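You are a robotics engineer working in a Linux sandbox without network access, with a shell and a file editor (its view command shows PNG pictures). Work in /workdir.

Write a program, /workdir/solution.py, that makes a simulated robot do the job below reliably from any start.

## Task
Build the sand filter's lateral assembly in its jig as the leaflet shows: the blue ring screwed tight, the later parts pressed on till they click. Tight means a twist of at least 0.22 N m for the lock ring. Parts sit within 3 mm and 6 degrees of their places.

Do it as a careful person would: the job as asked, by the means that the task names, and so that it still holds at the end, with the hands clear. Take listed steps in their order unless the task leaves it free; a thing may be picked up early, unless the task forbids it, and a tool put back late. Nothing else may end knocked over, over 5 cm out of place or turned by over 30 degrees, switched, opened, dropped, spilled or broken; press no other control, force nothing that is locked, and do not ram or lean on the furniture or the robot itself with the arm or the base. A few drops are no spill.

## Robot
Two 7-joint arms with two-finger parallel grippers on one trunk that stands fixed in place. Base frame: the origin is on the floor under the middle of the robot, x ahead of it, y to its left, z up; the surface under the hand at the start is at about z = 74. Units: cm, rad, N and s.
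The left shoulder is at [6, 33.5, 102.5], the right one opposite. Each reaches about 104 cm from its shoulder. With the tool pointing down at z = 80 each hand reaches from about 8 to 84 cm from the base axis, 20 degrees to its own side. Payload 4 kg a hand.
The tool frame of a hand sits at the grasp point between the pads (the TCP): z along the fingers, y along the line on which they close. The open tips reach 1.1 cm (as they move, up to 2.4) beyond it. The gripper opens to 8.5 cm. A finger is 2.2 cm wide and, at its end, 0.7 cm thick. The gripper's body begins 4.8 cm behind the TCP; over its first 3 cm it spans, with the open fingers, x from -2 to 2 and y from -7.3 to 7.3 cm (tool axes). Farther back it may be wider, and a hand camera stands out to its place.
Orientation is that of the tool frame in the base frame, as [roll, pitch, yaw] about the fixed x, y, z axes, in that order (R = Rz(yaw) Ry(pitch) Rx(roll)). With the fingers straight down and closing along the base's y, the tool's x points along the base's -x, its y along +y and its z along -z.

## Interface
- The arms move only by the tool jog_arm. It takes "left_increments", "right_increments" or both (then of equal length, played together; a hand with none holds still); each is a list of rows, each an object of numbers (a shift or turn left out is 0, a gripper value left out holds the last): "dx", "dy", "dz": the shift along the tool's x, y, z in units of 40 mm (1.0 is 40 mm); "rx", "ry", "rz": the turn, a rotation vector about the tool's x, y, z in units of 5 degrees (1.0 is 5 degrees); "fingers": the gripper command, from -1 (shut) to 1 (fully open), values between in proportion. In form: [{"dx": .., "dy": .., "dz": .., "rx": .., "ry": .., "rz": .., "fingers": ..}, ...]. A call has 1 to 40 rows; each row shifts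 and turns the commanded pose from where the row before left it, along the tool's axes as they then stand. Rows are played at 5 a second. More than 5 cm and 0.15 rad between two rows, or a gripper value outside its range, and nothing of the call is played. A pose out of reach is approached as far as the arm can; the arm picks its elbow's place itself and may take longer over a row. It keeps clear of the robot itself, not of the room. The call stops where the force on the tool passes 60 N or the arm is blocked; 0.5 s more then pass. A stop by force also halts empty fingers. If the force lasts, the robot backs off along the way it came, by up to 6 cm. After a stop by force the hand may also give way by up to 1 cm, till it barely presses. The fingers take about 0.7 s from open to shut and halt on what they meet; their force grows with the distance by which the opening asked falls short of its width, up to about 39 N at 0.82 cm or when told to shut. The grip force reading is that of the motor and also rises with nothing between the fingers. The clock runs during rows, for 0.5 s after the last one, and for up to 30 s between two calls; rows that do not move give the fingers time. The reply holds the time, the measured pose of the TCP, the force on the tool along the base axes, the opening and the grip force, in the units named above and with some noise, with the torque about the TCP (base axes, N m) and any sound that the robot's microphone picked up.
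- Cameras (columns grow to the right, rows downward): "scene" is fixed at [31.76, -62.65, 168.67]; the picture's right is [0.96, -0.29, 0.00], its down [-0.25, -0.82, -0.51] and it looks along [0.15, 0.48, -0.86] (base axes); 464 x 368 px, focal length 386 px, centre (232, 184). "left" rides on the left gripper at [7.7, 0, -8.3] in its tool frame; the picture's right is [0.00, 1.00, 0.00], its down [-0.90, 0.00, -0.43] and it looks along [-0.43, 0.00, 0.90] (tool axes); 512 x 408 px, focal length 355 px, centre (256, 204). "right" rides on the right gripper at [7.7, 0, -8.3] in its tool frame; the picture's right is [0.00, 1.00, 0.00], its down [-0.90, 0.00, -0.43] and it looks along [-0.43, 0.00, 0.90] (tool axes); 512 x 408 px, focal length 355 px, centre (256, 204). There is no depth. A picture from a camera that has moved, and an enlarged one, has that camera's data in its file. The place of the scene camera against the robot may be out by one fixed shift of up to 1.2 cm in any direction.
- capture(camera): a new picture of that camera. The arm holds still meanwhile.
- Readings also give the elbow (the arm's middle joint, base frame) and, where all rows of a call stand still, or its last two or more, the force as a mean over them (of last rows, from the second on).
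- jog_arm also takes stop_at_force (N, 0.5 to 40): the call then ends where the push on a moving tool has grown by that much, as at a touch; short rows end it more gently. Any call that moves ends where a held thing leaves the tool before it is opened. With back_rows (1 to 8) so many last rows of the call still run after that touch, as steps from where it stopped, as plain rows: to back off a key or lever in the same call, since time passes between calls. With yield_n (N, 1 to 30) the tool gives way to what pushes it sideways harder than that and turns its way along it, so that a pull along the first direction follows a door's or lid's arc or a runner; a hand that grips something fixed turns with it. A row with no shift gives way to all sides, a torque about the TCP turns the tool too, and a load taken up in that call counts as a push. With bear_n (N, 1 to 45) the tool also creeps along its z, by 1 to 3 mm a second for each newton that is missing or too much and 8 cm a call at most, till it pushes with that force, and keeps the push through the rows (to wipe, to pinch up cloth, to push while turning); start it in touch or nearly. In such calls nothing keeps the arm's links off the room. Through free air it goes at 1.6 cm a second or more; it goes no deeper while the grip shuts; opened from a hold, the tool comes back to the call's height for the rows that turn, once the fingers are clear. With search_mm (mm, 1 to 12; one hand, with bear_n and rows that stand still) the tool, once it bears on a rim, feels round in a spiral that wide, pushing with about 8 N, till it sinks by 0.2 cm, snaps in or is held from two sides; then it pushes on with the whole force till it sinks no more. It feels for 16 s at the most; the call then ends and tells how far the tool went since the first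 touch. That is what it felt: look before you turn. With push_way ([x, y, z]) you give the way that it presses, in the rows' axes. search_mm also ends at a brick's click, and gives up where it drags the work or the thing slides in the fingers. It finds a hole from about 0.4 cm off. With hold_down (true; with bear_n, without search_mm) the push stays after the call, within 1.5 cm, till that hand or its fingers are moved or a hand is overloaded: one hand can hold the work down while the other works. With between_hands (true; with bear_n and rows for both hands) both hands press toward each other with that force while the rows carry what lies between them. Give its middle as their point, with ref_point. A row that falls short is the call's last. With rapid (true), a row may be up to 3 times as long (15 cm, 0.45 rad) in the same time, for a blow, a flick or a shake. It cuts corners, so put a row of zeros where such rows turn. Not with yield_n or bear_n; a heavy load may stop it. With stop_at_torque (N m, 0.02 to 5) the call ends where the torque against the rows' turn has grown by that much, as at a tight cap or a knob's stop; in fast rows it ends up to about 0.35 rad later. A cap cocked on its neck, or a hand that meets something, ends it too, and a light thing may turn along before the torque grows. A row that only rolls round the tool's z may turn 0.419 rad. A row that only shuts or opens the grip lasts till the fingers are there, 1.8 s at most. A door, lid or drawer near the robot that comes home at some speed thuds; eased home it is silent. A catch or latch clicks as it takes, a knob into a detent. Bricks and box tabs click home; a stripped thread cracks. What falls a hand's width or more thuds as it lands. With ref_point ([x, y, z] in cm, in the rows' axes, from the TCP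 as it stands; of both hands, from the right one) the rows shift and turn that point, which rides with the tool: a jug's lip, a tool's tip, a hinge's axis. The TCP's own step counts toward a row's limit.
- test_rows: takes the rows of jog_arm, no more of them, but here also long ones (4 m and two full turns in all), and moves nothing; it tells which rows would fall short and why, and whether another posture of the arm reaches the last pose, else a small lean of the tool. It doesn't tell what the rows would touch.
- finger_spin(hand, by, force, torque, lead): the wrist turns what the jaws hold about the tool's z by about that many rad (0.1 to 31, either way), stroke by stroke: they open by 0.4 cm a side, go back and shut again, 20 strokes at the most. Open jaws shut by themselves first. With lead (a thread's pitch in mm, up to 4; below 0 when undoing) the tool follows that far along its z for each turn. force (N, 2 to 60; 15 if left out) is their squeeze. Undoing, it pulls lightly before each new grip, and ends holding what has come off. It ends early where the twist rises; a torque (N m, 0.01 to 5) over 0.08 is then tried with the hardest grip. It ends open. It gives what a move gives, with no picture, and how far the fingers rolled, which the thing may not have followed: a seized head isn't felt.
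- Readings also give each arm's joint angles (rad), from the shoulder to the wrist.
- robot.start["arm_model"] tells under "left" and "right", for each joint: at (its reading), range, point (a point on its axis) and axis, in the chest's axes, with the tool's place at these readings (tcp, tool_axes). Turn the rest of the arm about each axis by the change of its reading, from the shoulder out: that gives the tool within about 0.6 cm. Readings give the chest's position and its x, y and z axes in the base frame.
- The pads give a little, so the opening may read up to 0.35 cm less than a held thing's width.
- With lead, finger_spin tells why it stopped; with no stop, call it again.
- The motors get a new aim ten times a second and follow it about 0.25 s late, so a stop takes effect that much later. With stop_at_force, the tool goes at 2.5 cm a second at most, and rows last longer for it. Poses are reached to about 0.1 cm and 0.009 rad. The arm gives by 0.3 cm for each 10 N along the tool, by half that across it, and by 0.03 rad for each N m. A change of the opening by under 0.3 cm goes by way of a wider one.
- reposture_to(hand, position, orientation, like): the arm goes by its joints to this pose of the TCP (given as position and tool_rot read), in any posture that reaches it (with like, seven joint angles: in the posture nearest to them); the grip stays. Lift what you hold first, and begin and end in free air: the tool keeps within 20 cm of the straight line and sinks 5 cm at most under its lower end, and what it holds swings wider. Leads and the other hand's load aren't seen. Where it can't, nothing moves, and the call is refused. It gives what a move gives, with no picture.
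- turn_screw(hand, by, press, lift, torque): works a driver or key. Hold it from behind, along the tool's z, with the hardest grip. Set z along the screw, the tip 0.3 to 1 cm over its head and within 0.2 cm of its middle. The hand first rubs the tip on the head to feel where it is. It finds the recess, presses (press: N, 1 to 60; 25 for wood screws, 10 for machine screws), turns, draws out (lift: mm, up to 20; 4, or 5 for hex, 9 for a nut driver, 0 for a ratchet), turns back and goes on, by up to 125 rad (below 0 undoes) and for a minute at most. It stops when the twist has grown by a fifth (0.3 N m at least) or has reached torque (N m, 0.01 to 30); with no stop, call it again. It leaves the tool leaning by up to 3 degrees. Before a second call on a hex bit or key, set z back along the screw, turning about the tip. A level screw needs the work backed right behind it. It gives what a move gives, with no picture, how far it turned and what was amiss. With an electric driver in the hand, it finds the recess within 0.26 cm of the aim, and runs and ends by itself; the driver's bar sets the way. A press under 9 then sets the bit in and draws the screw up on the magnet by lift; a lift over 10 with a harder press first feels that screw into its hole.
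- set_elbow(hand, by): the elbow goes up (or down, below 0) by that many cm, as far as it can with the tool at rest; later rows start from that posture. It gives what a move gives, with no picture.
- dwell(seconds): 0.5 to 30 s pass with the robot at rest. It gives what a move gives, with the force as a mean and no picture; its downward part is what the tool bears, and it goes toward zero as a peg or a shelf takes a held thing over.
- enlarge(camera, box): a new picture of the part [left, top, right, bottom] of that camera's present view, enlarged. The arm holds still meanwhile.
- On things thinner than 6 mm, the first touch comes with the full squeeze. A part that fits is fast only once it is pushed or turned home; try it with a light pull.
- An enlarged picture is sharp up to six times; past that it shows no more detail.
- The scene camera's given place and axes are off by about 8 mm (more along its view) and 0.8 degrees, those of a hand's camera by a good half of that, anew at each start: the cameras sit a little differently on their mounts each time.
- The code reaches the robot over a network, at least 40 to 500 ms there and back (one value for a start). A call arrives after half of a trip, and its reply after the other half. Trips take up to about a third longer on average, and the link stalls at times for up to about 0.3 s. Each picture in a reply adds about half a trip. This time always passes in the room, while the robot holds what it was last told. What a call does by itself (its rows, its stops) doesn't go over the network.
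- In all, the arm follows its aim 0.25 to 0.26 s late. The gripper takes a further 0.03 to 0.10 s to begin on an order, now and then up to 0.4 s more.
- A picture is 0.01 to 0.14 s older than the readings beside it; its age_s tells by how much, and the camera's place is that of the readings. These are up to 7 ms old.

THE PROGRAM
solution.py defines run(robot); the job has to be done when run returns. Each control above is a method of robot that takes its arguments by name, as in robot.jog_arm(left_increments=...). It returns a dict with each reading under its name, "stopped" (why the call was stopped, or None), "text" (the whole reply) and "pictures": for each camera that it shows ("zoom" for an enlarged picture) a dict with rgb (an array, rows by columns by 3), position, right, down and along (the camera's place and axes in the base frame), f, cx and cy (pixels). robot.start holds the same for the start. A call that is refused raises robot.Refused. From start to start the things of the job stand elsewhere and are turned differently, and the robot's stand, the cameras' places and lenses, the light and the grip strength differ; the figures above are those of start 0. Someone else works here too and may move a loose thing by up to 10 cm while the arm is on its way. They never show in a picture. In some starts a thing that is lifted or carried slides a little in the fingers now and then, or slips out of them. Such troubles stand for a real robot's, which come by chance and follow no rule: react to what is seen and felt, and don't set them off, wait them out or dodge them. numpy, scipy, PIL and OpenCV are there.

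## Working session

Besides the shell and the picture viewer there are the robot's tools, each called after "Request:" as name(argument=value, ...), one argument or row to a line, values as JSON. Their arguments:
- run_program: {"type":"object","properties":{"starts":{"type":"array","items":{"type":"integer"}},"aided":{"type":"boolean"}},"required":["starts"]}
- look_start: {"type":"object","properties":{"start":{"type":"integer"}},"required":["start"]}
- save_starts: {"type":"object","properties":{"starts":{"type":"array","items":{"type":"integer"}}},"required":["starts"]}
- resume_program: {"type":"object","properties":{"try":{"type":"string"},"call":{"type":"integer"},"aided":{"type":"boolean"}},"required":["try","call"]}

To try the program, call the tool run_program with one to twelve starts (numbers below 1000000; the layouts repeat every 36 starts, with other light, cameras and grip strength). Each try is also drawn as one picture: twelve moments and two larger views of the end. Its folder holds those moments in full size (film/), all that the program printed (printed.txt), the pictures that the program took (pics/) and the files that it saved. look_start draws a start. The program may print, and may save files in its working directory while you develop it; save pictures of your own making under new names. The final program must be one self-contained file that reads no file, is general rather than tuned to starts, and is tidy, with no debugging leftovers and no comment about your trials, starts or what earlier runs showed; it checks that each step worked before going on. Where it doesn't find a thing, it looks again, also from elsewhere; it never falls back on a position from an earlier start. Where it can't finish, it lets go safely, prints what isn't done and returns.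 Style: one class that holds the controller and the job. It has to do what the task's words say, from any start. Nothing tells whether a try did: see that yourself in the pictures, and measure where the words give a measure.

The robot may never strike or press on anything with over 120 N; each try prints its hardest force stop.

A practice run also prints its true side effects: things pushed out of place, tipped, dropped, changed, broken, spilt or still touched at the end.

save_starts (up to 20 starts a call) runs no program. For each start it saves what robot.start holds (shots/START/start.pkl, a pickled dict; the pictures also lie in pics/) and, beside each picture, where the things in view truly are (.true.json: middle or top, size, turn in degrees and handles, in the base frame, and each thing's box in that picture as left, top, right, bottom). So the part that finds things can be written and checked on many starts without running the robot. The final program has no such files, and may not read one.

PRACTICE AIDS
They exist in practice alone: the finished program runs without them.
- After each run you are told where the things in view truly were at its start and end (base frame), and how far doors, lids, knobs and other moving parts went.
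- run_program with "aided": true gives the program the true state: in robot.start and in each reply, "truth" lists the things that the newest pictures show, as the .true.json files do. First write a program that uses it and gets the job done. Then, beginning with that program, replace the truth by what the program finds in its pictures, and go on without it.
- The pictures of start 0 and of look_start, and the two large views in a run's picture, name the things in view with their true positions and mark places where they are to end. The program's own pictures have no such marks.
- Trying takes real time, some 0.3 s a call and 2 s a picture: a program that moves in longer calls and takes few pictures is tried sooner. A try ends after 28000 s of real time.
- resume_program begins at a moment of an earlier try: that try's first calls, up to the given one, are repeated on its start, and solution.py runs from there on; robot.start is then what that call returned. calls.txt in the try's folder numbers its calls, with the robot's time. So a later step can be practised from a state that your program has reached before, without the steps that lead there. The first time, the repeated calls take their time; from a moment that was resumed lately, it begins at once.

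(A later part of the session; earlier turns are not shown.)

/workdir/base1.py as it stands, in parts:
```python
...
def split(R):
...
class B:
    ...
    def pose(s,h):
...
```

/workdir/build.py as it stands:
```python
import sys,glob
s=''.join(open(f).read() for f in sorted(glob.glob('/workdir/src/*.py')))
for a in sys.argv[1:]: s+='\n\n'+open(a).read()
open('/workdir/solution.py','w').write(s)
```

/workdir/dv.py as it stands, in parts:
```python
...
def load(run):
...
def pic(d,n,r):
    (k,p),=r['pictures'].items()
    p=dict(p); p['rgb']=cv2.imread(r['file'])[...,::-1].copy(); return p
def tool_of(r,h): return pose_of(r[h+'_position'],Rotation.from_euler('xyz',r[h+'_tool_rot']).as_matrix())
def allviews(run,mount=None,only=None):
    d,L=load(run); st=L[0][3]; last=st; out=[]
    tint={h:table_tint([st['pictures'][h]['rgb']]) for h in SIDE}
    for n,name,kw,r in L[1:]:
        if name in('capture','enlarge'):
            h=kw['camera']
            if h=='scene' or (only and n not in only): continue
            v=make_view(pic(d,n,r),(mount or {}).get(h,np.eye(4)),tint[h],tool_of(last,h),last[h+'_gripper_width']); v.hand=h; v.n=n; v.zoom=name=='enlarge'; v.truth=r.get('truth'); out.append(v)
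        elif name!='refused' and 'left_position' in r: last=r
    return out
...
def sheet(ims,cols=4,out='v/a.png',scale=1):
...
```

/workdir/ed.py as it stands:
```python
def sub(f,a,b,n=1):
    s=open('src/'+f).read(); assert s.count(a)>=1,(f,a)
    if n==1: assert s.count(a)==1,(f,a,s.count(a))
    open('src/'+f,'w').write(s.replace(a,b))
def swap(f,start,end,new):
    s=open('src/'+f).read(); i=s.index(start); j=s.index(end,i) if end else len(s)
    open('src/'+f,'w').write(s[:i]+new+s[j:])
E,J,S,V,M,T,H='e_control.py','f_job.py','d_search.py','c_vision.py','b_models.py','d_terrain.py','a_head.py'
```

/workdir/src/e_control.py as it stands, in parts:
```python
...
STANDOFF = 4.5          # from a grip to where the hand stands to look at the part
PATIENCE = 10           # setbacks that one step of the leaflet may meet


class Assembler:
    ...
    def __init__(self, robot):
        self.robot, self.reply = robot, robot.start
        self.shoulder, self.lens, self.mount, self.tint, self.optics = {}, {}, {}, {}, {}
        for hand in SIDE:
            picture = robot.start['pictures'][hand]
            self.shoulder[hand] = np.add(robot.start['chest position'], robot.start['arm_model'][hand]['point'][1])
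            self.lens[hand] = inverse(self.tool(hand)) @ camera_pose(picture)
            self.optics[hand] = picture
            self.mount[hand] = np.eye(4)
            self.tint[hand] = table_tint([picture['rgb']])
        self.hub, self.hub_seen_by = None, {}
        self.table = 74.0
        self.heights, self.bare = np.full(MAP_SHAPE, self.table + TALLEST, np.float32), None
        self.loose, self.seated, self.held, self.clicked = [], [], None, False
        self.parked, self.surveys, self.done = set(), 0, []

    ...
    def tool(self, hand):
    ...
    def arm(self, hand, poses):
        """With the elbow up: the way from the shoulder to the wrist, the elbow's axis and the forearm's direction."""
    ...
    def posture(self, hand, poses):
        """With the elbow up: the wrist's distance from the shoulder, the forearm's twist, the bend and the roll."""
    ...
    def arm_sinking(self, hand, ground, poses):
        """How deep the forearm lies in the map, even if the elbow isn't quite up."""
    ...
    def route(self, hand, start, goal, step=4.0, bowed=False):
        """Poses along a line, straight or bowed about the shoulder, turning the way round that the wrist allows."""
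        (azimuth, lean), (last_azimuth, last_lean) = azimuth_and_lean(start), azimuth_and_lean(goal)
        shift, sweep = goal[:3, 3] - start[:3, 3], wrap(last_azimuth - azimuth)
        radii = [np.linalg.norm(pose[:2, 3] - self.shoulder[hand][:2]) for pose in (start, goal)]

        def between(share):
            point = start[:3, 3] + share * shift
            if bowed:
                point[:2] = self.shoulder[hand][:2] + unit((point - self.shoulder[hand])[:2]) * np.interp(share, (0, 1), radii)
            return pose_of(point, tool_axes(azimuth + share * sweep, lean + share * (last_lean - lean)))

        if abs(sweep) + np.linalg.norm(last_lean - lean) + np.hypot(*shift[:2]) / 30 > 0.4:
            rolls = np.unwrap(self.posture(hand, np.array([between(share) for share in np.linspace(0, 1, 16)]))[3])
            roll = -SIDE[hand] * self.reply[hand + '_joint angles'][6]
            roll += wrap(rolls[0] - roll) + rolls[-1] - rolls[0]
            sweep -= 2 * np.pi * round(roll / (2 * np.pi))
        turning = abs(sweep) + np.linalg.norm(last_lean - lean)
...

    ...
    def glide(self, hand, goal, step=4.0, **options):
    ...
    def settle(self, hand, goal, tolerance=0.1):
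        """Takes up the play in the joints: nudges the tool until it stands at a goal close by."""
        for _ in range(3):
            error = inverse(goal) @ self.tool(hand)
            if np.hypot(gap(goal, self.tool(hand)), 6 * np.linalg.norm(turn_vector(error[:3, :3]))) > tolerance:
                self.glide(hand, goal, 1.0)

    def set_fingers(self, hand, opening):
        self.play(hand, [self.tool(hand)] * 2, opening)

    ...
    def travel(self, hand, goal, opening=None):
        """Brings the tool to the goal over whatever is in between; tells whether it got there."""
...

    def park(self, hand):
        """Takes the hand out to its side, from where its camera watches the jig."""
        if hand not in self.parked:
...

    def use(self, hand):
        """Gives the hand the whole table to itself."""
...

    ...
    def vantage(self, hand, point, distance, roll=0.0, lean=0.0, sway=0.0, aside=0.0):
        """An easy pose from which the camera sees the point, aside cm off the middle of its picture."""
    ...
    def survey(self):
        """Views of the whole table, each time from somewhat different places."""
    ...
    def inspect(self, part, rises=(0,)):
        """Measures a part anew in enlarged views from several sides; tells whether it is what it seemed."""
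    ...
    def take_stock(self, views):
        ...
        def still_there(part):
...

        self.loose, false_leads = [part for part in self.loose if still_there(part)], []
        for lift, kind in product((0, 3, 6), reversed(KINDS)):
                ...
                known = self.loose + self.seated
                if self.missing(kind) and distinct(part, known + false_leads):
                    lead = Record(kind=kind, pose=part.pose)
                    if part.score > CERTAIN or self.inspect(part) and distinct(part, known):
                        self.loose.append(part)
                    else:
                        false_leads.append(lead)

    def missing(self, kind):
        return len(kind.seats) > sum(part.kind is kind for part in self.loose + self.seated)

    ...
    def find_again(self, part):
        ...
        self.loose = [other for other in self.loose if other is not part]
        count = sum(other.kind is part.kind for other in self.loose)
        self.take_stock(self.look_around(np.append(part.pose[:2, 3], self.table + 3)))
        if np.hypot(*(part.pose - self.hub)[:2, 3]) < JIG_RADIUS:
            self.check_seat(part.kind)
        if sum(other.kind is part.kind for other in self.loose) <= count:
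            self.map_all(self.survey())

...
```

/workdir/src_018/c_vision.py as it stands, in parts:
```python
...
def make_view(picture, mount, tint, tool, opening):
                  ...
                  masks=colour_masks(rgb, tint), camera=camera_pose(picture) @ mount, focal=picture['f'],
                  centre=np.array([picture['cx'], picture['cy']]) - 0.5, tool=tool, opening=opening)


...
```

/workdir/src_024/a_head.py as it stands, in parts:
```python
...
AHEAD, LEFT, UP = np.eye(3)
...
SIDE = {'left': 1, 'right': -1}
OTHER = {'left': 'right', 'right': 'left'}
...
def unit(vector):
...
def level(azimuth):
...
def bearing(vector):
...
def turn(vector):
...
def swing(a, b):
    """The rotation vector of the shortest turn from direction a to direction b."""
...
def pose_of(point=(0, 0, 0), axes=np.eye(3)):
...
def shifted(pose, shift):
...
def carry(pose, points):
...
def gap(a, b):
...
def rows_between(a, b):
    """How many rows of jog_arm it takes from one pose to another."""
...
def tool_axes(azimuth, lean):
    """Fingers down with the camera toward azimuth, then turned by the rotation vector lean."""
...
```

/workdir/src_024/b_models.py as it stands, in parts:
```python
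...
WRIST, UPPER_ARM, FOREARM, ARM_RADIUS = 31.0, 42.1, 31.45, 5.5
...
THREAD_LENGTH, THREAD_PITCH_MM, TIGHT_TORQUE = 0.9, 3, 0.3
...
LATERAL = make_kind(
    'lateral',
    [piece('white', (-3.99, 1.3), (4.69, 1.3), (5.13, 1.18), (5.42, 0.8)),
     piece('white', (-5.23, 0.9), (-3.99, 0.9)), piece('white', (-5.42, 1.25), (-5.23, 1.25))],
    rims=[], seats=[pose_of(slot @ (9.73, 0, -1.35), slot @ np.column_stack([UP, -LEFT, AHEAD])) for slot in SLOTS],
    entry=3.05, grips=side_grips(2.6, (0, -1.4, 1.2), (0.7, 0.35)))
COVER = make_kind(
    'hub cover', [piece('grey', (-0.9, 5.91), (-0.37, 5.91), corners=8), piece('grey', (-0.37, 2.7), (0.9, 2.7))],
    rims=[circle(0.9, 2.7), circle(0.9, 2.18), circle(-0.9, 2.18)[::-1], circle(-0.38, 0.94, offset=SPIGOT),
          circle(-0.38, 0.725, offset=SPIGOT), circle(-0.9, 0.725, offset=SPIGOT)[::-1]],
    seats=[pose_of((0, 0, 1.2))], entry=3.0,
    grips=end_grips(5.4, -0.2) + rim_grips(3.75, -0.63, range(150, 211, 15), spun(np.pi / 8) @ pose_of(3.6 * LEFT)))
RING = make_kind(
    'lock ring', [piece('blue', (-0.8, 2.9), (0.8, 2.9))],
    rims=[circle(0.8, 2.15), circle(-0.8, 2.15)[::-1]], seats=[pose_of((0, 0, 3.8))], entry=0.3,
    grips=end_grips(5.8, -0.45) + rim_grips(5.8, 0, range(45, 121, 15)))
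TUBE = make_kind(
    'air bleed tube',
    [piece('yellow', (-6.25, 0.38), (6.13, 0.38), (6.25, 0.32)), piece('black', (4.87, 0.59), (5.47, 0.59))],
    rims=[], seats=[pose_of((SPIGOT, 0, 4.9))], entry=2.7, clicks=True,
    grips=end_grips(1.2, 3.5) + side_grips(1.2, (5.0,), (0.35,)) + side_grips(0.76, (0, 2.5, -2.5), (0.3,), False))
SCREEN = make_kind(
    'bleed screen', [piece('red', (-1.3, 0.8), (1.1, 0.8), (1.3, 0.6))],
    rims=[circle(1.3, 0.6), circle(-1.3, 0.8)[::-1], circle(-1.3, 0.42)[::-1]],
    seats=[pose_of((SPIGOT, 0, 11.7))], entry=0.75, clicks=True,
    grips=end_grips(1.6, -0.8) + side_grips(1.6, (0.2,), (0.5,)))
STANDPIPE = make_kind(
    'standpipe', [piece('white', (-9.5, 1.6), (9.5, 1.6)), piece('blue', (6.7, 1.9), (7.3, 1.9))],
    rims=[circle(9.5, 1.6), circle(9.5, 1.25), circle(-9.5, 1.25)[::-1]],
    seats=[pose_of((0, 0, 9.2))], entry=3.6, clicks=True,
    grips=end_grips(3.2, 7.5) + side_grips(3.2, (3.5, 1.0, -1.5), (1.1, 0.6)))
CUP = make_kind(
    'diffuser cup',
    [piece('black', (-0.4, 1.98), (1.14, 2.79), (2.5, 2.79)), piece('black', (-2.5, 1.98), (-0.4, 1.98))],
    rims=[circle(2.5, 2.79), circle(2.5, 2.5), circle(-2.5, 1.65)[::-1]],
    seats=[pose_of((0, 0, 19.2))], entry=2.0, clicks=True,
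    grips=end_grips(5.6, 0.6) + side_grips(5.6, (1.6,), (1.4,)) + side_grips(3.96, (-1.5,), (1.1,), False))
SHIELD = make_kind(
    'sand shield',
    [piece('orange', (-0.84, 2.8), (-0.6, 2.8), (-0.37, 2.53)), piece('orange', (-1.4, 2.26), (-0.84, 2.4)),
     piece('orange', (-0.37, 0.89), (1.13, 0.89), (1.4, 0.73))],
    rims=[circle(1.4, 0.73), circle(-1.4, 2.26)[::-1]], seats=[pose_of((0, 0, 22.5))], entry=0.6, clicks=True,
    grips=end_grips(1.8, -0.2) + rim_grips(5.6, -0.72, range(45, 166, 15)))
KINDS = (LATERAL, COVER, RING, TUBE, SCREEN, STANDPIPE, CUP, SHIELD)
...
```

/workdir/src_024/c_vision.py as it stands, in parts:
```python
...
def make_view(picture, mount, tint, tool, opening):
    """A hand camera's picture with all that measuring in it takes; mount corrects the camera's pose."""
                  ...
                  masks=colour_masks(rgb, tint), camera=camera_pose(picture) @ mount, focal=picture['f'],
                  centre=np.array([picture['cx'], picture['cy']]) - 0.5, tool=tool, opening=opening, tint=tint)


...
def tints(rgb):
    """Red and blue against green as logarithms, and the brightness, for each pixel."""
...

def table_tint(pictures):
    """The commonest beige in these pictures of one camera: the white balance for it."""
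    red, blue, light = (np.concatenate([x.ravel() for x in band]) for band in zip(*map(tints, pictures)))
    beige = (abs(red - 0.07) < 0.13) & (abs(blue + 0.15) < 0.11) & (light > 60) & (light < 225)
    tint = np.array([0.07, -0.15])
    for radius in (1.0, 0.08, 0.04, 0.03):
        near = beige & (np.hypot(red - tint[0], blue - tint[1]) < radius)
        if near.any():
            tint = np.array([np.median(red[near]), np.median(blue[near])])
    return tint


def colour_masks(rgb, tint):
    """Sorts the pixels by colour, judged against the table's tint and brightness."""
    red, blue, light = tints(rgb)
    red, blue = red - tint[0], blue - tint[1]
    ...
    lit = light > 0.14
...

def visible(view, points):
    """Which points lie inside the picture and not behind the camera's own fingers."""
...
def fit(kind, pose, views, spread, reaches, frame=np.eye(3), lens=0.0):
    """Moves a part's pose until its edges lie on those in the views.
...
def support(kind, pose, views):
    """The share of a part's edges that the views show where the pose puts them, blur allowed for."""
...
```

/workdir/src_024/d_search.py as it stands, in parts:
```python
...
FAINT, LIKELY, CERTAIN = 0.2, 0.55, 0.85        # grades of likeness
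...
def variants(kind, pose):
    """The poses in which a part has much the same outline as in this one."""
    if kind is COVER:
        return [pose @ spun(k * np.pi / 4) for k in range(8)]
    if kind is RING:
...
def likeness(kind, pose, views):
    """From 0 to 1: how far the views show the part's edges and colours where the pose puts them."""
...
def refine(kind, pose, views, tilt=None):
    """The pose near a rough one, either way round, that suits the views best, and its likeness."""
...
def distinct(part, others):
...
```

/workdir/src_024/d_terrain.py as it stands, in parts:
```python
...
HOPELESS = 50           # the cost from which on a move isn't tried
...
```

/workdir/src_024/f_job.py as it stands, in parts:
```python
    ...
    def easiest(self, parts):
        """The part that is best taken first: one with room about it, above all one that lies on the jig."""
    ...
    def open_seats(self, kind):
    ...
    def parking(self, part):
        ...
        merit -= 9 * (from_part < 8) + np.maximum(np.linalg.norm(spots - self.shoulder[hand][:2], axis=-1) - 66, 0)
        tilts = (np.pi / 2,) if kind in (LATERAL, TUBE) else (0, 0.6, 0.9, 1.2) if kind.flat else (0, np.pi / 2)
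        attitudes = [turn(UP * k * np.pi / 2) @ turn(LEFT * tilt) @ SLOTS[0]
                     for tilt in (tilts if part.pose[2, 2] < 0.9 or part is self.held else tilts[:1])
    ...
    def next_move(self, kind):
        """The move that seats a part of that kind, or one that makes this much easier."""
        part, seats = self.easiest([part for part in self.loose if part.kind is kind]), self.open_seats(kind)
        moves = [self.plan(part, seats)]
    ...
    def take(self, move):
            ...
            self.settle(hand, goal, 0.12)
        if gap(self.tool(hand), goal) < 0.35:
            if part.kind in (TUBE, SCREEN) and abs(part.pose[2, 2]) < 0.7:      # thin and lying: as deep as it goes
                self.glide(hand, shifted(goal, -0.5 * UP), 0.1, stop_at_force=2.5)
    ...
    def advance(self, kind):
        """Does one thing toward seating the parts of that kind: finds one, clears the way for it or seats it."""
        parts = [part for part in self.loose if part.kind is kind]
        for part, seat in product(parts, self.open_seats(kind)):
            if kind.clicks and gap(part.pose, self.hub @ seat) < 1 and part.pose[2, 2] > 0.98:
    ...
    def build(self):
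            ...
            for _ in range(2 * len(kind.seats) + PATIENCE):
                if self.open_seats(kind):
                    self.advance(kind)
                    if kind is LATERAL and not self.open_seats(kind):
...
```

View /workdir/v/a.png

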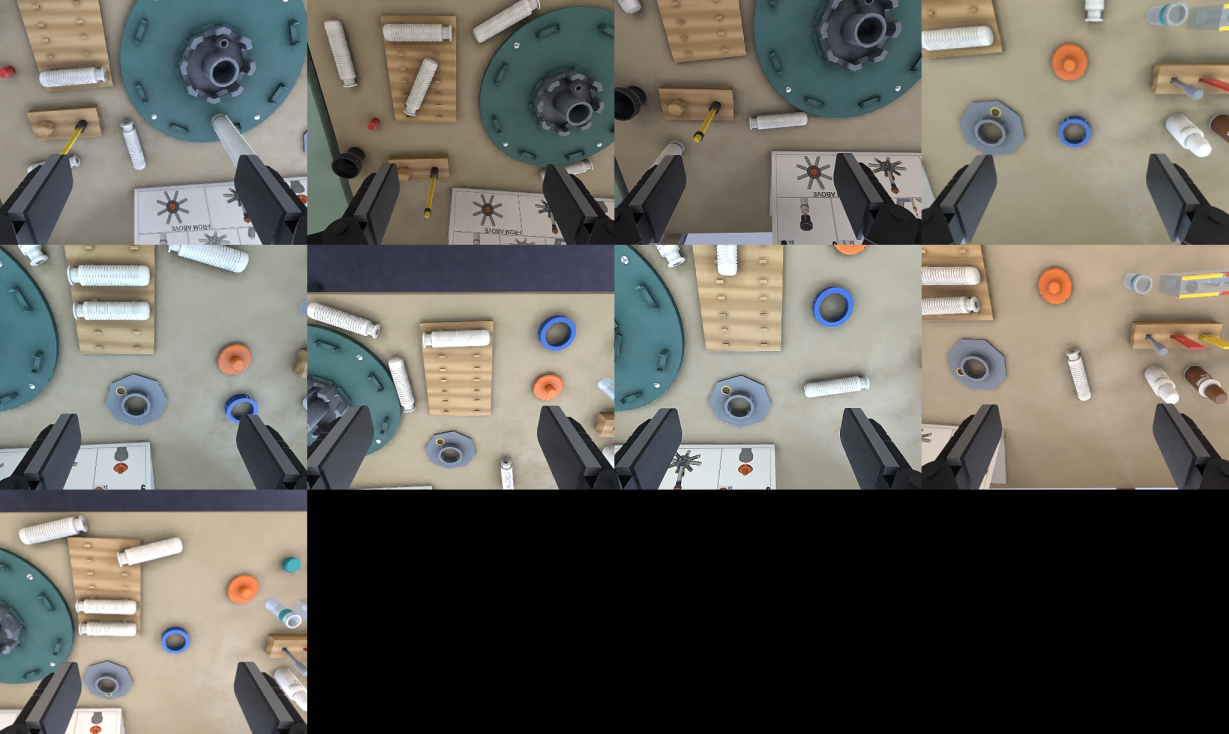

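```bash
cd /workdir && cat > e8.py <<'EOF'
from ed import *
swap(V,'def table_tint(pictures):','def colour_masks','''def table_tint(pictures):
    """The white balance of one camera: the commonest tint in its pictures that has the jig's green beside it."""
    red, blue, light = (np.concatenate([x.ravel() for x in band]) for band in zip(*map(tints, pictures)))
    lit = (light > 35) & (light < 235)
    counts = np.histogram2d(red[lit], blue[lit], 200, [(-1, 1)] * 2)[0]
    green = np.roll(cv2.GaussianBlur(counts, (0, 0), 7), (43, -16), axis=(0, 1))
    merit = cv2.GaussianBlur(counts, (0, 0), 2.5) * np.sqrt(green)
    tint = np.array(np.unravel_index(merit.argmax(), merit.shape)) / 100 - 1
    for radius in (0.04, 0.03):
        near = lit & (np.hypot(red - tint[0], blue - tint[1]) < radius)
        tint = np.array([np.median(red[near]), np.median(blue[near])])
    return tint


''')
sub(V,"tool=tool, opening=opening, tint=tint)","tool=tool, opening=opening)")
sub(E,'''        for _ in range(3):
            views = self.survey()
            jig = find_jig''','''        for _ in range(3):
            views = self.survey()
            for hand in SIDE:
                self.tint[hand] = table_tint([view.rgb for view in views if view.hand == hand])
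            for view in views:
                view.masks = colour_masks(view.rgb, self.tint[view.hand])
            jig = find_jig''')
sub(E,"self.tint[hand] = table_tint([picture['rgb']])","self.tint[hand] = np.zeros(2)")
swap(E,"    def park(self, hand):","    def use(",'''    def lookout(self, hand):
        """The hand's pose out at its side, from where its camera watches the jig."""
        point, outward = self.shoulder[hand] + np.array([28, 22 * SIDE[hand], 6]), 1.95 * SIDE[hand]
        return pose_of(point, tool_axes(outward, -0.65 * level(outward - np.pi / 2)))

    def park(self, hand):
        if hand not in self.parked:
            self.travel(hand, self.lookout(hand), 8.5)
            self.parked.add(hand)

''')
sub(J,'''                if kind is COVER:
                    cost += HOPELESS * (1''','''                if kind in (TUBE, SCREEN):      # the other camera is to see from the side how it swivels in the fingers
                    sight = level(bearing((there.pose - self.lookout(OTHER[hand]))[:3, 3]))
                    cost += 5 * (1 - (puts[:, None, :, :3, 1] @ sight) ** 2) ** 2
                if kind is COVER:
                    cost += HOPELESS * (1''')
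sub(E,"self.loose, false_leads = [part for part in self.loose if still_there(part)], []","self.loose, tried = [part for part in self.loose if still_there(part)], []")
sub(E,'''                if self.missing(kind) and distinct(part, known + false_leads):
                    lead = Record(kind=kind, pose=part.pose)
                    if part.score > CERTAIN or self.inspect(part) and distinct(part, known):
                        self.loose.append(part)
                    else:
                        false_leads.append(lead)
''','''                letdowns = sum(not distinct(part, [lead]) for lead in self.false_leads)
                if self.missing(kind) and distinct(part, known + tried) and (letdowns < 2 or part.score > LIKELY):
                    lead = Record(kind=kind, pose=part.pose)
                    if part.score > CERTAIN or self.inspect(part) and distinct(part, known):
                        self.loose.append(part)
                    else:
                        tried.append(lead)
        self.false_leads += tried
''')
sub(E,"self.parked, self.surveys, self.done = set(), 0, []","self.parked, self.surveys, self.false_leads, self.done = set(), 0, [], []")
sub(E,"PATIENCE = 10           # setbacks that one step of the leaflet may meet\n","PATIENCE = 10           # setbacks that one step of the leaflet may meet\nMOST_SURVEYS = 7        # of the whole table, before the search for a part is given up\n")
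sub(J,'''                if self.open_seats(kind):
                    self.advance(kind)''','''                if self.open_seats(kind) and (self.surveys < MOST_SURVEYS or any(part.kind is kind for part in self.loose)):
                    self.advance(kind)''')
sub(J,"        if gap(self.tool(hand), goal) < 0.35:\n","        if gap(self.tool(hand), goal) < min(0.35 + 0.35 * len(part.shunned), 1.1):      # in a tight spot, less deep will do\n")
sub(J,'''        tilts = (np.pi / 2,) if kind in (LATERAL, TUBE) else (0, 0.6, 0.9, 1.2) if kind.flat else (0, np.pi / 2)
''','''        lying = kind is LATERAL or kind is TUBE and part is not self.held
        tilts = (np.pi / 2,) if lying else (0, 0.6, 0.9, 1.2) if kind.flat else (0, np.pi / 2)
''')
EOF
python3 e8.py && python3 - <<'EOF'
s=open('/workdir/dv.py').read()
s=s.replace("""    tint={h:table_tint([st['pictures'][h]['rgb']]) for h in SIDE}
""","""    caps=[(kw['camera'],r) for n,name,kw,r in L[1:] if name=='capture'][:8]
    tint={h:table_tint([pic(d,0,r)['rgb'] for c,r in caps if c==h]) for h in SIDE}
""")
open('/workdir/dv.py','w').write(s)
EOF
cat > t45.py <<'EOF'
from dv import *
for d in sorted(glob.glob('runs/02[0-4]_*')):
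    _,L=load(d[5:]); st=L[0][3]; caps=[(kw['camera'],r) for n,name,kw,r in L[1:] if name=='capture'][:8]
    a=[table_tint([pic(d,0,r)['rgb'] for c,r in caps if c==h]) for h in SIDE]; b=[table_tint([st['pictures'][h]['rgb']]) for h in SIDE]
    if np.abs(np.subtract(a,b)).max()>.02 or d.endswith('72'): print(d,a,b)
EOF
python3 t45.py; python3 t33.py 024_start72; python3 t11.py | tail -6
```

```text
runs/024_start72 [array([ 0.104, -0.169], dtype=float32), array([ 0.246, -0.263], dtype=float32)] [array([ 0.102, -0.167], dtype=float32), array([ 0.25, -0.27], dtype=float32)]
024_start72 cup s0.42 e76.53; cup s0.40 e0.34; standpipe s0.75 e0.02; screen s0.76 e0.11; tube s0.54 e0.11; ring s0.85 e0.11; cover s0.82 e0.09
lock ring left True True 20 18 [4.497 0.14 ] 0.4 0.3
air bleed tube right True True 38 16 [4.497 0.14 ] 0.7 0.6
bleed screen right True True 25 20 [4.497 0.14 ] 0.6 0.3
standpipe right True True 27 41 [4.497 0.14 ] 0.8 0.4
diffuser cup right True True 43 20 [4.497 0.14 ] 0.6 0.4
sand shield left True True 22 23 [4.497 0.14 ] 0.4 0.5
```

Request:
save_starts(
  starts=[144,145,146,147,148,149,150,151,152,153,154,155,156,157,158,159,160,161,162,163],
)

```text
shots/144: start.pkl, pics/000_scene.true.json, pics/000_right.true.json, pics/000_left.true.json
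shots/145: start.pkl, pics/000_scene.true.json, pics/000_right.true.json, pics/000_left.true.json
shots/146: start.pkl, pics/000_scene.true.json, pics/000_right.true.json, pics/000_left.true.json
shots/147: start.pkl, pics/000_scene.true.json, pics/000_right.true.json, pics/000_left.true.json
shots/148: start.pkl, pics/000_scene.true.json, pics/000_right.true.json, pics/000_left.true.json
shots/149: start.pkl, pics/000_scene.true.json, pics/000_right.true.json, pics/000_left.true.json
shots/150: start.pkl, pics/000_scene.true.json, pics/000_right.true.json, pics/000_left.true.json
shots/151: start.pkl, pics/000_scene.true.json, pics/000_right.true.json, pics/000_left.true.json
shots/152: start.pkl, pics/000_scene.true.json, pics/000_right.true.json, pics/000_left.true.json
shots/153: start.pkl, pics/000_scene.true.json, pics/000_right.true.json, pics/000_left.true.json
shots/154: start.pkl, pics/000_scene.true.json, pics/000_right.true.json, pics/000_left.true.json
shots/155: start.pkl, pics/000_scene.true.json, pics/000_right.true.json, pics/000_left.true.json
shots/156: start.pkl, pics/000_scene.true.json, pics/000_right.true.json, pics/000_left.true.json
shots/157: start.pkl, pics/000_scene.true.json, pics/000_right.true.json, pics/000_left.true.json
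shots/158: start.pkl, pics/000_scene.true.json, pics/000_right.true.json, pics/000_left.true.json
shots/159: start.pkl, pics/000_scene.true.json, pics/000_right.true.json, pics/000_left.true.json
shots/160: start.pkl, pics/000_scene.true.json, pics/000_right.true.json, pics/000_left.true.json
shots/161: start.pkl, pics/000_scene.true.json, pics/000_right.true.json, pics/000_left.true.json
shots/162: start.pkl, pics/000_scene.true.json, pics/000_right.true.json, pics/000_left.true.json
shots/163: start.pkl, pics/000_scene.true.json, pics/000_right.true.json, pics/000_left.true.json
```

Request:
save_starts(
  starts=[180,181,182,183,184,185,186,187,188,189,190,191,192,193,194,195,196,197,198,199],
)

```text
shots/180: start.pkl, pics/000_scene.true.json, pics/000_right.true.json, pics/000_left.true.json
shots/181: start.pkl, pics/000_scene.true.json, pics/000_right.true.json, pics/000_left.true.json
shots/182: start.pkl, pics/000_scene.true.json, pics/000_right.true.json, pics/000_left.true.json
shots/183: start.pkl, pics/000_scene.true.json, pics/000_right.true.json, pics/000_left.true.json
shots/184: start.pkl, pics/000_scene.true.json, pics/000_right.true.json, pics/000_left.true.json
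shots/185: start.pkl, pics/000_scene.true.json, pics/000_right.true.json, pics/000_left.true.json
shots/186: start.pkl, pics/000_scene.true.json, pics/000_right.true.json, pics/000_left.true.json
shots/187: start.pkl, pics/000_scene.true.json, pics/000_right.true.json, pics/000_left.true.json
shots/188: start.pkl, pics/000_scene.true.json, pics/000_right.true.json, pics/000_left.true.json
shots/189: start.pkl, pics/000_scene.true.json, pics/000_right.true.json, pics/000_left.true.json
shots/190: start.pkl, pics/000_scene.true.json, pics/000_right.true.json, pics/000_left.true.json
shots/191: start.pkl, pics/000_scene.true.json, pics/000_right.true.json, pics/000_left.true.json
shots/192: start.pkl, pics/000_scene.true.json, pics/000_right.true.json, pics/000_left.true.json
shots/193: start.pkl, pics/000_scene.true.json, pics/000_right.true.json, pics/000_left.true.json
shots/194: start.pkl, pics/000_scene.true.json, pics/000_right.true.json, pics/000_left.true.json
shots/195: start.pkl, pics/000_scene.true.json, pics/000_right.true.json, pics/000_left.true.json
shots/196: start.pkl, pics/000_scene.true.json, pics/000_right.true.json, pics/000_left.true.json
shots/197: start.pkl, pics/000_scene.true.json, pics/000_right.true.json, pics/000_left.true.json
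shots/198: start.pkl, pics/000_scene.true.json, pics/000_right.true.json, pics/000_left.true.json
shots/199: start.pkl, pics/000_scene.true.json, pics/000_right.true.json, pics/000_left.true.json
```

```bash
cd /workdir; python3 -c "
import json;d=json.load(open('shots/72/pics/000_right.true.json'));print(str(d)[:700])"; cat > t46.py <<'EOF'
from dv import *
KEY={'slotted':LATERAL,'hub cover':COVER,'lock ring':RING,'bleed tube':TUBE,'screen':SCREEN,'standpipe':STANDPIPE,'diffuser cup':CUP,'sand shield':SHIELD}
res=[]; tn=[]
for s in sorted(map(int,os.listdir('shots'))):
    st=pickle.load(open(f'shots/{s}/start.pkl','rb'))
    for h in SIDE:
        P=st['pictures'][h]; rgb=np.asarray(P['rgb']); t=table_tint([rgb])
        if t[0]>.4: continue
        v=make_view(P,np.eye(4),t,tool_of(st,h),8.5); T=json.load(open(f'shots/{s}/pics/000_{h}.true.json')); T=T if isinstance(T,list) else [x for x in T.values() if isinstance(x,list)][0]
        tn.append((s,h,*t,np.median(tints(rgb)[2][v.masks['table']>0])))
        for x in T:
            k=[k for n,k in KEY.items() if n in x['name'] and 'board' not in x['name']]
            if not k: continue
            k=k[0]; c=np.array(x['centre'])
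            if k is LATERAL: p=pose_of(c,turn(swing(UP,level(np.radians(x['yaw'])))))
            elif x.get('tilt',0)>10: continue
            else: p=pose_of(c,turn(UP*np.radians(x.get('yaw',0)+(90 if k is COVER else 0))))
            if not visible(v,carry(p,k.points[::7])).all(): continue
            q=fit(k,p,[v],np.array([1,1,.3,.02,.02,.2]),(1.2,.9,.6,.4,.25,.15,.1)); sp=support(k,q,[v])
            res.append((k.name,s,h,likeness(k,q,[v])/max(sp,.01),sp))
pickle.dump((res,tn),open('v/ph.pkl','wb'))
X=np.array([t[2:] for t in tn]); print(len(X),np.percentile(X,[0,1,5,50,95,99,100],axis=0))
for k in KINDS:
    r=sorted([x for x in res if x[0]==k.name],key=lambda x:x[3]*x[4]); print(k.name,len(r),'median',round(np.median([x[3]*x[4] for x in r]),2),[(x[1],x[2][0],round(float(x[3]),2),round(float(x[4]),2)) for x in r[:7]])
EOF
time python3 t46.py
```

```text
{'time_s': 0.0, 'things': [{'name': 'slotted lateral', 'centre': [36.8, 36.1, 75.2], 'size': [10.9, 2.6, 2.6], 'yaw': 98.0, 'tilt': 1, 'foot_top_z': [73.9, 76.6]}, {'name': 'slotted lateral', 'centre': [30.4, -5.5, 75.2], 'size': [10.9, 2.6, 2.6], 'yaw': -83.0, 'tilt': 144, 'foot_top_z': [73.4, 77.1]}, {'name': 'slotted lateral', 'centre': [34.9, 11.4, 75.2], 'size': [10.9, 2.6, 2.6], 'yaw': 176.0, 'tilt': 1, 'foot_top_z': [73.9, 76.6]}, {'name': 'slotted lateral', 'centre': [49.7, 34.8, 75.2], 'size': [10.9, 2.6, 2.6], 'yaw': -164.0, 'tilt': 1, 'foot_top_z': [73.9, 76.6]}, {'name': 'slotted lateral', 'centre': [36.3, -31.0, 76.1], 'size': [10.9, 2.6, 2.6], 'yaw': -90.0, 'tilt': 1, 'foot_top
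200 [[ -0.017  -0.27  111.95 ]
 [  0.005  -0.208 121.057]
 [  0.025  -0.19  127.72 ]
 [  0.067  -0.143 151.867]
 [  0.11   -0.095 178.926]
 [  0.142  -0.079 185.294]
 [  0.25   -0.066 198.394]]
lateral 495 median 0.95 [(74, 'r', -0.15, 0.45), (110, 'r', 0.56, 0.43), (79, 'r', 0.66, 0.63), (187, 'r', 0.66, 0.67), (182, 'r', 0.68, 0.65), (182, 'l', 0.63, 0.73), (7, 'r', 0.93, 0.5)]
hub cover 88 median 0.64 [(191, 'l', 1.0, 0.49), (121, 'l', 1.0, 0.51), (110, 'l', 1.0, 0.53), (144, 'l', 1.0, 0.55), (125, 'l', 1.0, 0.55), (119, 'l', 1.0, 0.55), (75, 'l', 1.0, 0.56)]
lock ring 70 median 0.95 [(122, 'l', 0.95, 0.67), (91, 'l', 1.0, 0.74), (2, 'l', 1.0, 0.78), (117, 'l', 1.0, 0.79), (195, 'l', 1.0, 0.8), (191, 'l', 1.0, 0.82), (17, 'l', 1.0, 0.82)]
air bleed tube 63 median 0.69 [(83, 'r', 0.75, 0.55), (3, 'r', 0.75, 0.57), (0, 'r', 0.85, 0.51), (111, 'r', 0.79, 0.58), (188, 'r', 0.84, 0.55), (156, 'r', 0.95, 0.55), (146, 'r', 1.0, 0.54)]
bleed screen 53 median 0.78 [(83, 'r', 0.0, 0.3), (119, 'r', 0.0, 0.35), (155, 'r', 0.0, 0.17), (191, 'r', 0.0, 0.34), (4, 'r', 0.12, 0.42), (188, 'r', 0.3, 0.42), (17, 'r', 0.28, 0.64)]
standpipe 15 median 0.9 [(117, 'r', 0.54, 0.78), (79, 'r', 1.0, 0.84), (115, 'r', 1.0, 0.87), (187, 'r', 1.0, 0.88), (72, 'r', 1.0, 0.89), (90, 'r', 1.0, 0.89), (7, 'r', 1.0, 0.9)]
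diffuser cup 26 median 0.79 [(188, 'r', 1.0, 0.48), (113, 'r', 1.0, 0.55), (156, 'r', 1.0, 0.56), (154, 'r', 1.0, 0.64), (3, 'r', 1.0, 0.66), (187, 'r', 1.0, 0.69), (145, 'r', 1.0, 0.7)]
sand shield 77 median 0.87 [(147, 'l', 0.26, 0.35), (144, 'l', 0.86, 0.74), (146, 'l', 1.0, 0.72), (88, 'l', 1.0, 0.73), (6, 'l', 1.0, 0.75), (74, 'l', 1.0, 0.75), (150, 'l', 1.0, 0.75)]
real	1m15.140s
user	1m12.212s
sys	0m1.225s
```

```bash
cd /workdir; cat > t47.py <<'EOF'
from dv import *
ims=[]
for s,h,key,col in ((74,'right','slotted','white'),(147,'left','shield','orange'),(144,'left','shield','orange'),(83,'right','screen','red'),(188,'right','screen','red'),(117,'right','standpipe','white')):
    st=pickle.load(open(f'shots/{s}/start.pkl','rb')); P=st['pictures'][h]; rgb=np.asarray(P['rgb']); v=make_view(P,np.eye(4),table_tint([rgb]),tool_of(st,h),8.5)
    im=rgb.copy(); c,_=cv2.findContours(v.masks[col],cv2.RETR_LIST,cv2.CHAIN_APPROX_NONE); cv2.drawContours(im,c,-1,(0,255,0),1); ims.append(im)
sheet(ims,3,scale=.9)
EOF
python3 t47.py
```

```text
(no output)
```

View /workdir/v/a.png

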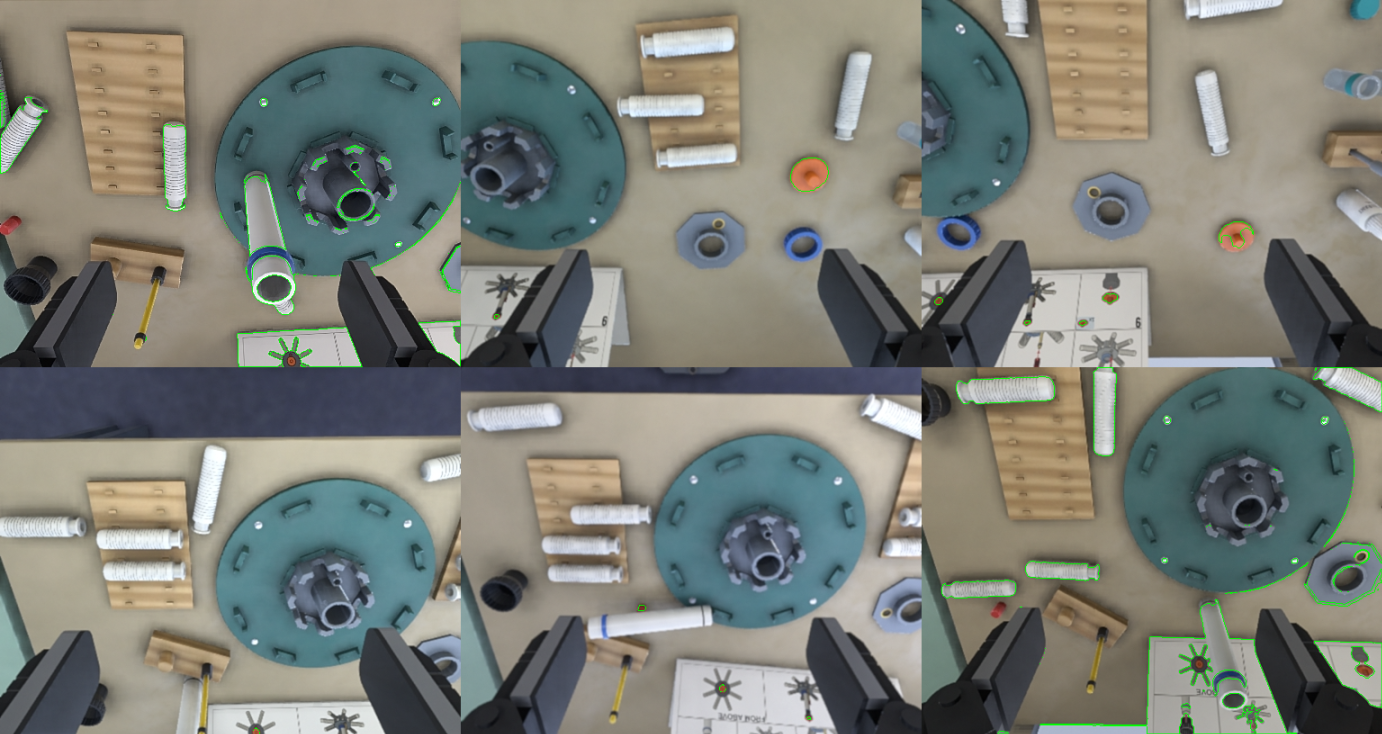

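```bash
cd /workdir && python3 build.py && awk 'length>120{print FILENAME":"FNR": "length": "$0}' src/*.py; python3 - <<'EOF'
import ast,re,collections
s=open('/workdir/solution.py').read(); t=ast.parse(s)
names=[n.name for n in ast.walk(t) if isinstance(n,(ast.FunctionDef,ast.ClassDef))]
for n in t.body:
    if isinstance(n,ast.Assign):
        for x in ast.walk(n.targets[0]):
            if isinstance(x,ast.Name): names.append(x.id)
print('unused',[n for n in names if len(re.findall(r'\b'+n+r'\b',s))<2])
for f in ast.walk(t):
    if isinstance(f,ast.FunctionDef):
        st={x.id for x in ast.walk(f) if isinstance(x,ast.Name) and isinstance(x.ctx,ast.Store)}|{a.arg for a in f.args.args}
        ld={x.id for x in ast.walk(f) if isinstance(x,ast.Name) and isinstance(x.ctx,ast.Load)}
        if st-ld-{'_','self'}: print(f.name,st-ld-{'_','self'})
print(len(s.split('\n')))
EOF
```

```text
src/d_search.py:182: 123:         other = max((refine(kind, pose_of(best[0][:3, 3], turn(swing(UP, axis))), views, 0.3) for axis in axes), key=merit)
src/d_terrain.py:39: 121:     return cv2.drawContours(strange, cv2.findContours(strange, cv2.RETR_EXTERNAL, cv2.CHAIN_APPROX_SIMPLE)[0], -1, 1, -1)
src/e_control.py:99: 127:                 point[:2] = self.shoulder[hand][:2] + unit((point - self.shoulder[hand])[:2]) * np.interp(share, (0, 1), radii)
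src/e_control.py:188: 121:             heading, (_, _, bend, roll) = bearing(carry(now, -WRIST * UP) - self.shoulder[hand]), self.posture(hand, now)
src/e_control.py:272: 124:             self.travel(hand, self.vantage(hand, guess[:3, 3], distance + 4 * extra, roll, lean, sway + 0.1 * extra, aside))
src/e_control.py:317: 123:             part = Record(kind=kind, pose=shifted(self.hub @ kind.seats[0], UP * kind.entry / 2), shunned=[], score=LIKELY)
src/f_job.py:7: 121:         fair = (cost < 25) & (tilt < 1.65) & (abs(poses[..., 2, 1]) < 0.45) & (self.arm_sinking(hand, ground, poses) < 0)
src/f_job.py:141: 124:         if gap(self.tool(hand), goal) < min(0.35 + 0.35 * len(part.shunned), 1.1):      # in a tight spot, less deep will do
src/f_job.py:236: 121:             arrived = self.glide(hand, goal, 1.0) if rows_between(self.tool(hand), goal) < 1 else self.travel(hand, goal)
src/f_job.py:316: 121:                 self.reply = self.robot.finger_spin(hand=hand, by=8, force=20, torque=TIGHT_TORQUE, lead=THREAD_PITCH_MM)
src/f_job.py:370: 124:                 if self.open_seats(kind) and (self.surveys < MOST_SURVEYS or any(part.kind is kind for part in self.loose)):
unused ['__init__']
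1610
```

```bash
cd /workdir && cat > e9.py <<'EOF'
from ed import *
sub(S,'''        other = max((refine(kind, pose_of(best[0][:3, 3], turn(swing(UP, axis))), views, 0.3) for axis in axes), key=merit)
''','''        tumbled = [pose_of(best[0][:3, 3], turn(swing(UP, axis))) for axis in axes]
        other = max((refine(kind, pose, views, 0.3) for pose in tumbled), key=merit)
''')
sub(T,'''    return cv2.drawContours(strange, cv2.findContours(strange, cv2.RETR_EXTERNAL, cv2.CHAIN_APPROX_SIMPLE)[0], -1, 1, -1)
''','''    outlines, _ = cv2.findContours(strange, cv2.RETR_EXTERNAL, cv2.CHAIN_APPROX_SIMPLE)
    return cv2.drawContours(strange, outlines, -1, 1, -1)
''')
sub(E,'''        radii = [np.linalg.norm(pose[:2, 3] - self.shoulder[hand][:2]) for pose in (start, goal)]
''','''        pivot = self.shoulder[hand][:2]
        radii = [np.linalg.norm(pose[:2, 3] - pivot) for pose in (start, goal)]
''')
sub(E,"self.shoulder[hand][:2] + unit((point - self.shoulder[hand])[:2]) * np.interp","pivot + unit(point[:2] - pivot) * np.interp")
sub(E,'''            heading, (_, _, bend, roll) = bearing(carry(now, -WRIST * UP) - self.shoulder[hand]), self.posture(hand, now)
''','''            heading, (_, _, bend, roll) = bearing(self.arm(hand, now)[0]), self.posture(hand, now)
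''')
sub(E,'''            self.travel(hand, self.vantage(hand, guess[:3, 3], distance + 4 * extra, roll, lean, sway + 0.1 * extra, aside))
''','''            pose = self.vantage(hand, guess[:3, 3], distance + 4 * extra, roll, lean, sway + 0.1 * extra, aside)
            self.travel(hand, pose)
''')
sub(E,'''            part = Record(kind=kind, pose=shifted(self.hub @ kind.seats[0], UP * kind.entry / 2), shunned=[], score=LIKELY)
''','''            halfway = shifted(self.hub @ kind.seats[0], UP * kind.entry / 2)
            part = Record(kind=kind, pose=halfway, shunned=[], score=LIKELY)
''')
sub(J,'''        fair = (cost < 25) & (tilt < 1.65) & (abs(poses[..., 2, 1]) < 0.45) & (self.arm_sinking(hand, ground, poses) < 0)
''','''        fair = (cost < 25) & (tilt < 1.65) & (abs(poses[..., 2, 1]) < 0.45)
        fair &= self.arm_sinking(hand, ground, poses) < 0
''')
sub(J,'''        if gap(self.tool(hand), goal) < min(0.35 + 0.35 * len(part.shunned), 1.1):      # in a tight spot, less deep will do
''','''        leeway = min(0.35 + 0.35 * len(part.shunned), 1.1)      # in a tight spot, a shallower grip has to do
        if gap(self.tool(hand), goal) < leeway:
''')
sub(J,'''            arrived = self.glide(hand, goal, 1.0) if rows_between(self.tool(hand), goal) < 1 else self.travel(hand, goal)
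''','''            near = rows_between(self.tool(hand), goal) < 1
            arrived = self.glide(hand, goal, 1.0) if near else self.travel(hand, goal)
''')
sub(J,'''                self.reply = self.robot.finger_spin(hand=hand, by=8, force=20, torque=TIGHT_TORQUE, lead=THREAD_PITCH_MM)
''','''                self.reply = self.robot.finger_spin(hand=hand, by=8, force=20, torque=TIGHT_TORQUE,
                                                    lead=THREAD_PITCH_MM)
''')
sub(J,'''                if self.open_seats(kind) and (self.surveys < MOST_SURVEYS or any(part.kind is kind for part in self.loose)):
''','''                if self.open_seats(kind) and (self.at_hand(kind) or self.surveys < MOST_SURVEYS):
''')
sub(J,"        parts = [part for part in self.loose if part.kind is kind]\n        for part, seat","        parts = self.at_hand(kind)\n        for part, seat")
sub(J,"self.easiest([part for part in self.loose if part.kind is kind])","self.easiest(self.at_hand(kind))")
sub(E,"    def missing(self, kind):",'''    def at_hand(self, kind):
        return [part for part in self.loose if part.kind is kind]

    def missing(self, kind):''')
sub(E,"        count = sum(other.kind is part.kind for other in self.loose)\n","        count = len(self.at_hand(part.kind))\n")
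sub(E,"        if sum(other.kind is part.kind for other in self.loose) <= count:","        if len(self.at_hand(part.kind)) <= count:")
EOF
python3 e9.py && awk 'length>120{print FILENAME":"FNR}' src/*.py; python3 t11.py | tail -4; rm -rf src_025; cp -r src src_025; python3 build.py dev_rec.py dev_log.py
```

```text
bleed screen right True True 25 20 [4.497 0.14 ] 0.4 0.2
standpipe right True True 27 41 [4.497 0.14 ] 0.6 0.4
diffuser cup right True True 43 20 [4.497 0.14 ] 0.4 0.3
sand shield left True True 22 23 [4.497 0.14 ] 0.3 0.3
```

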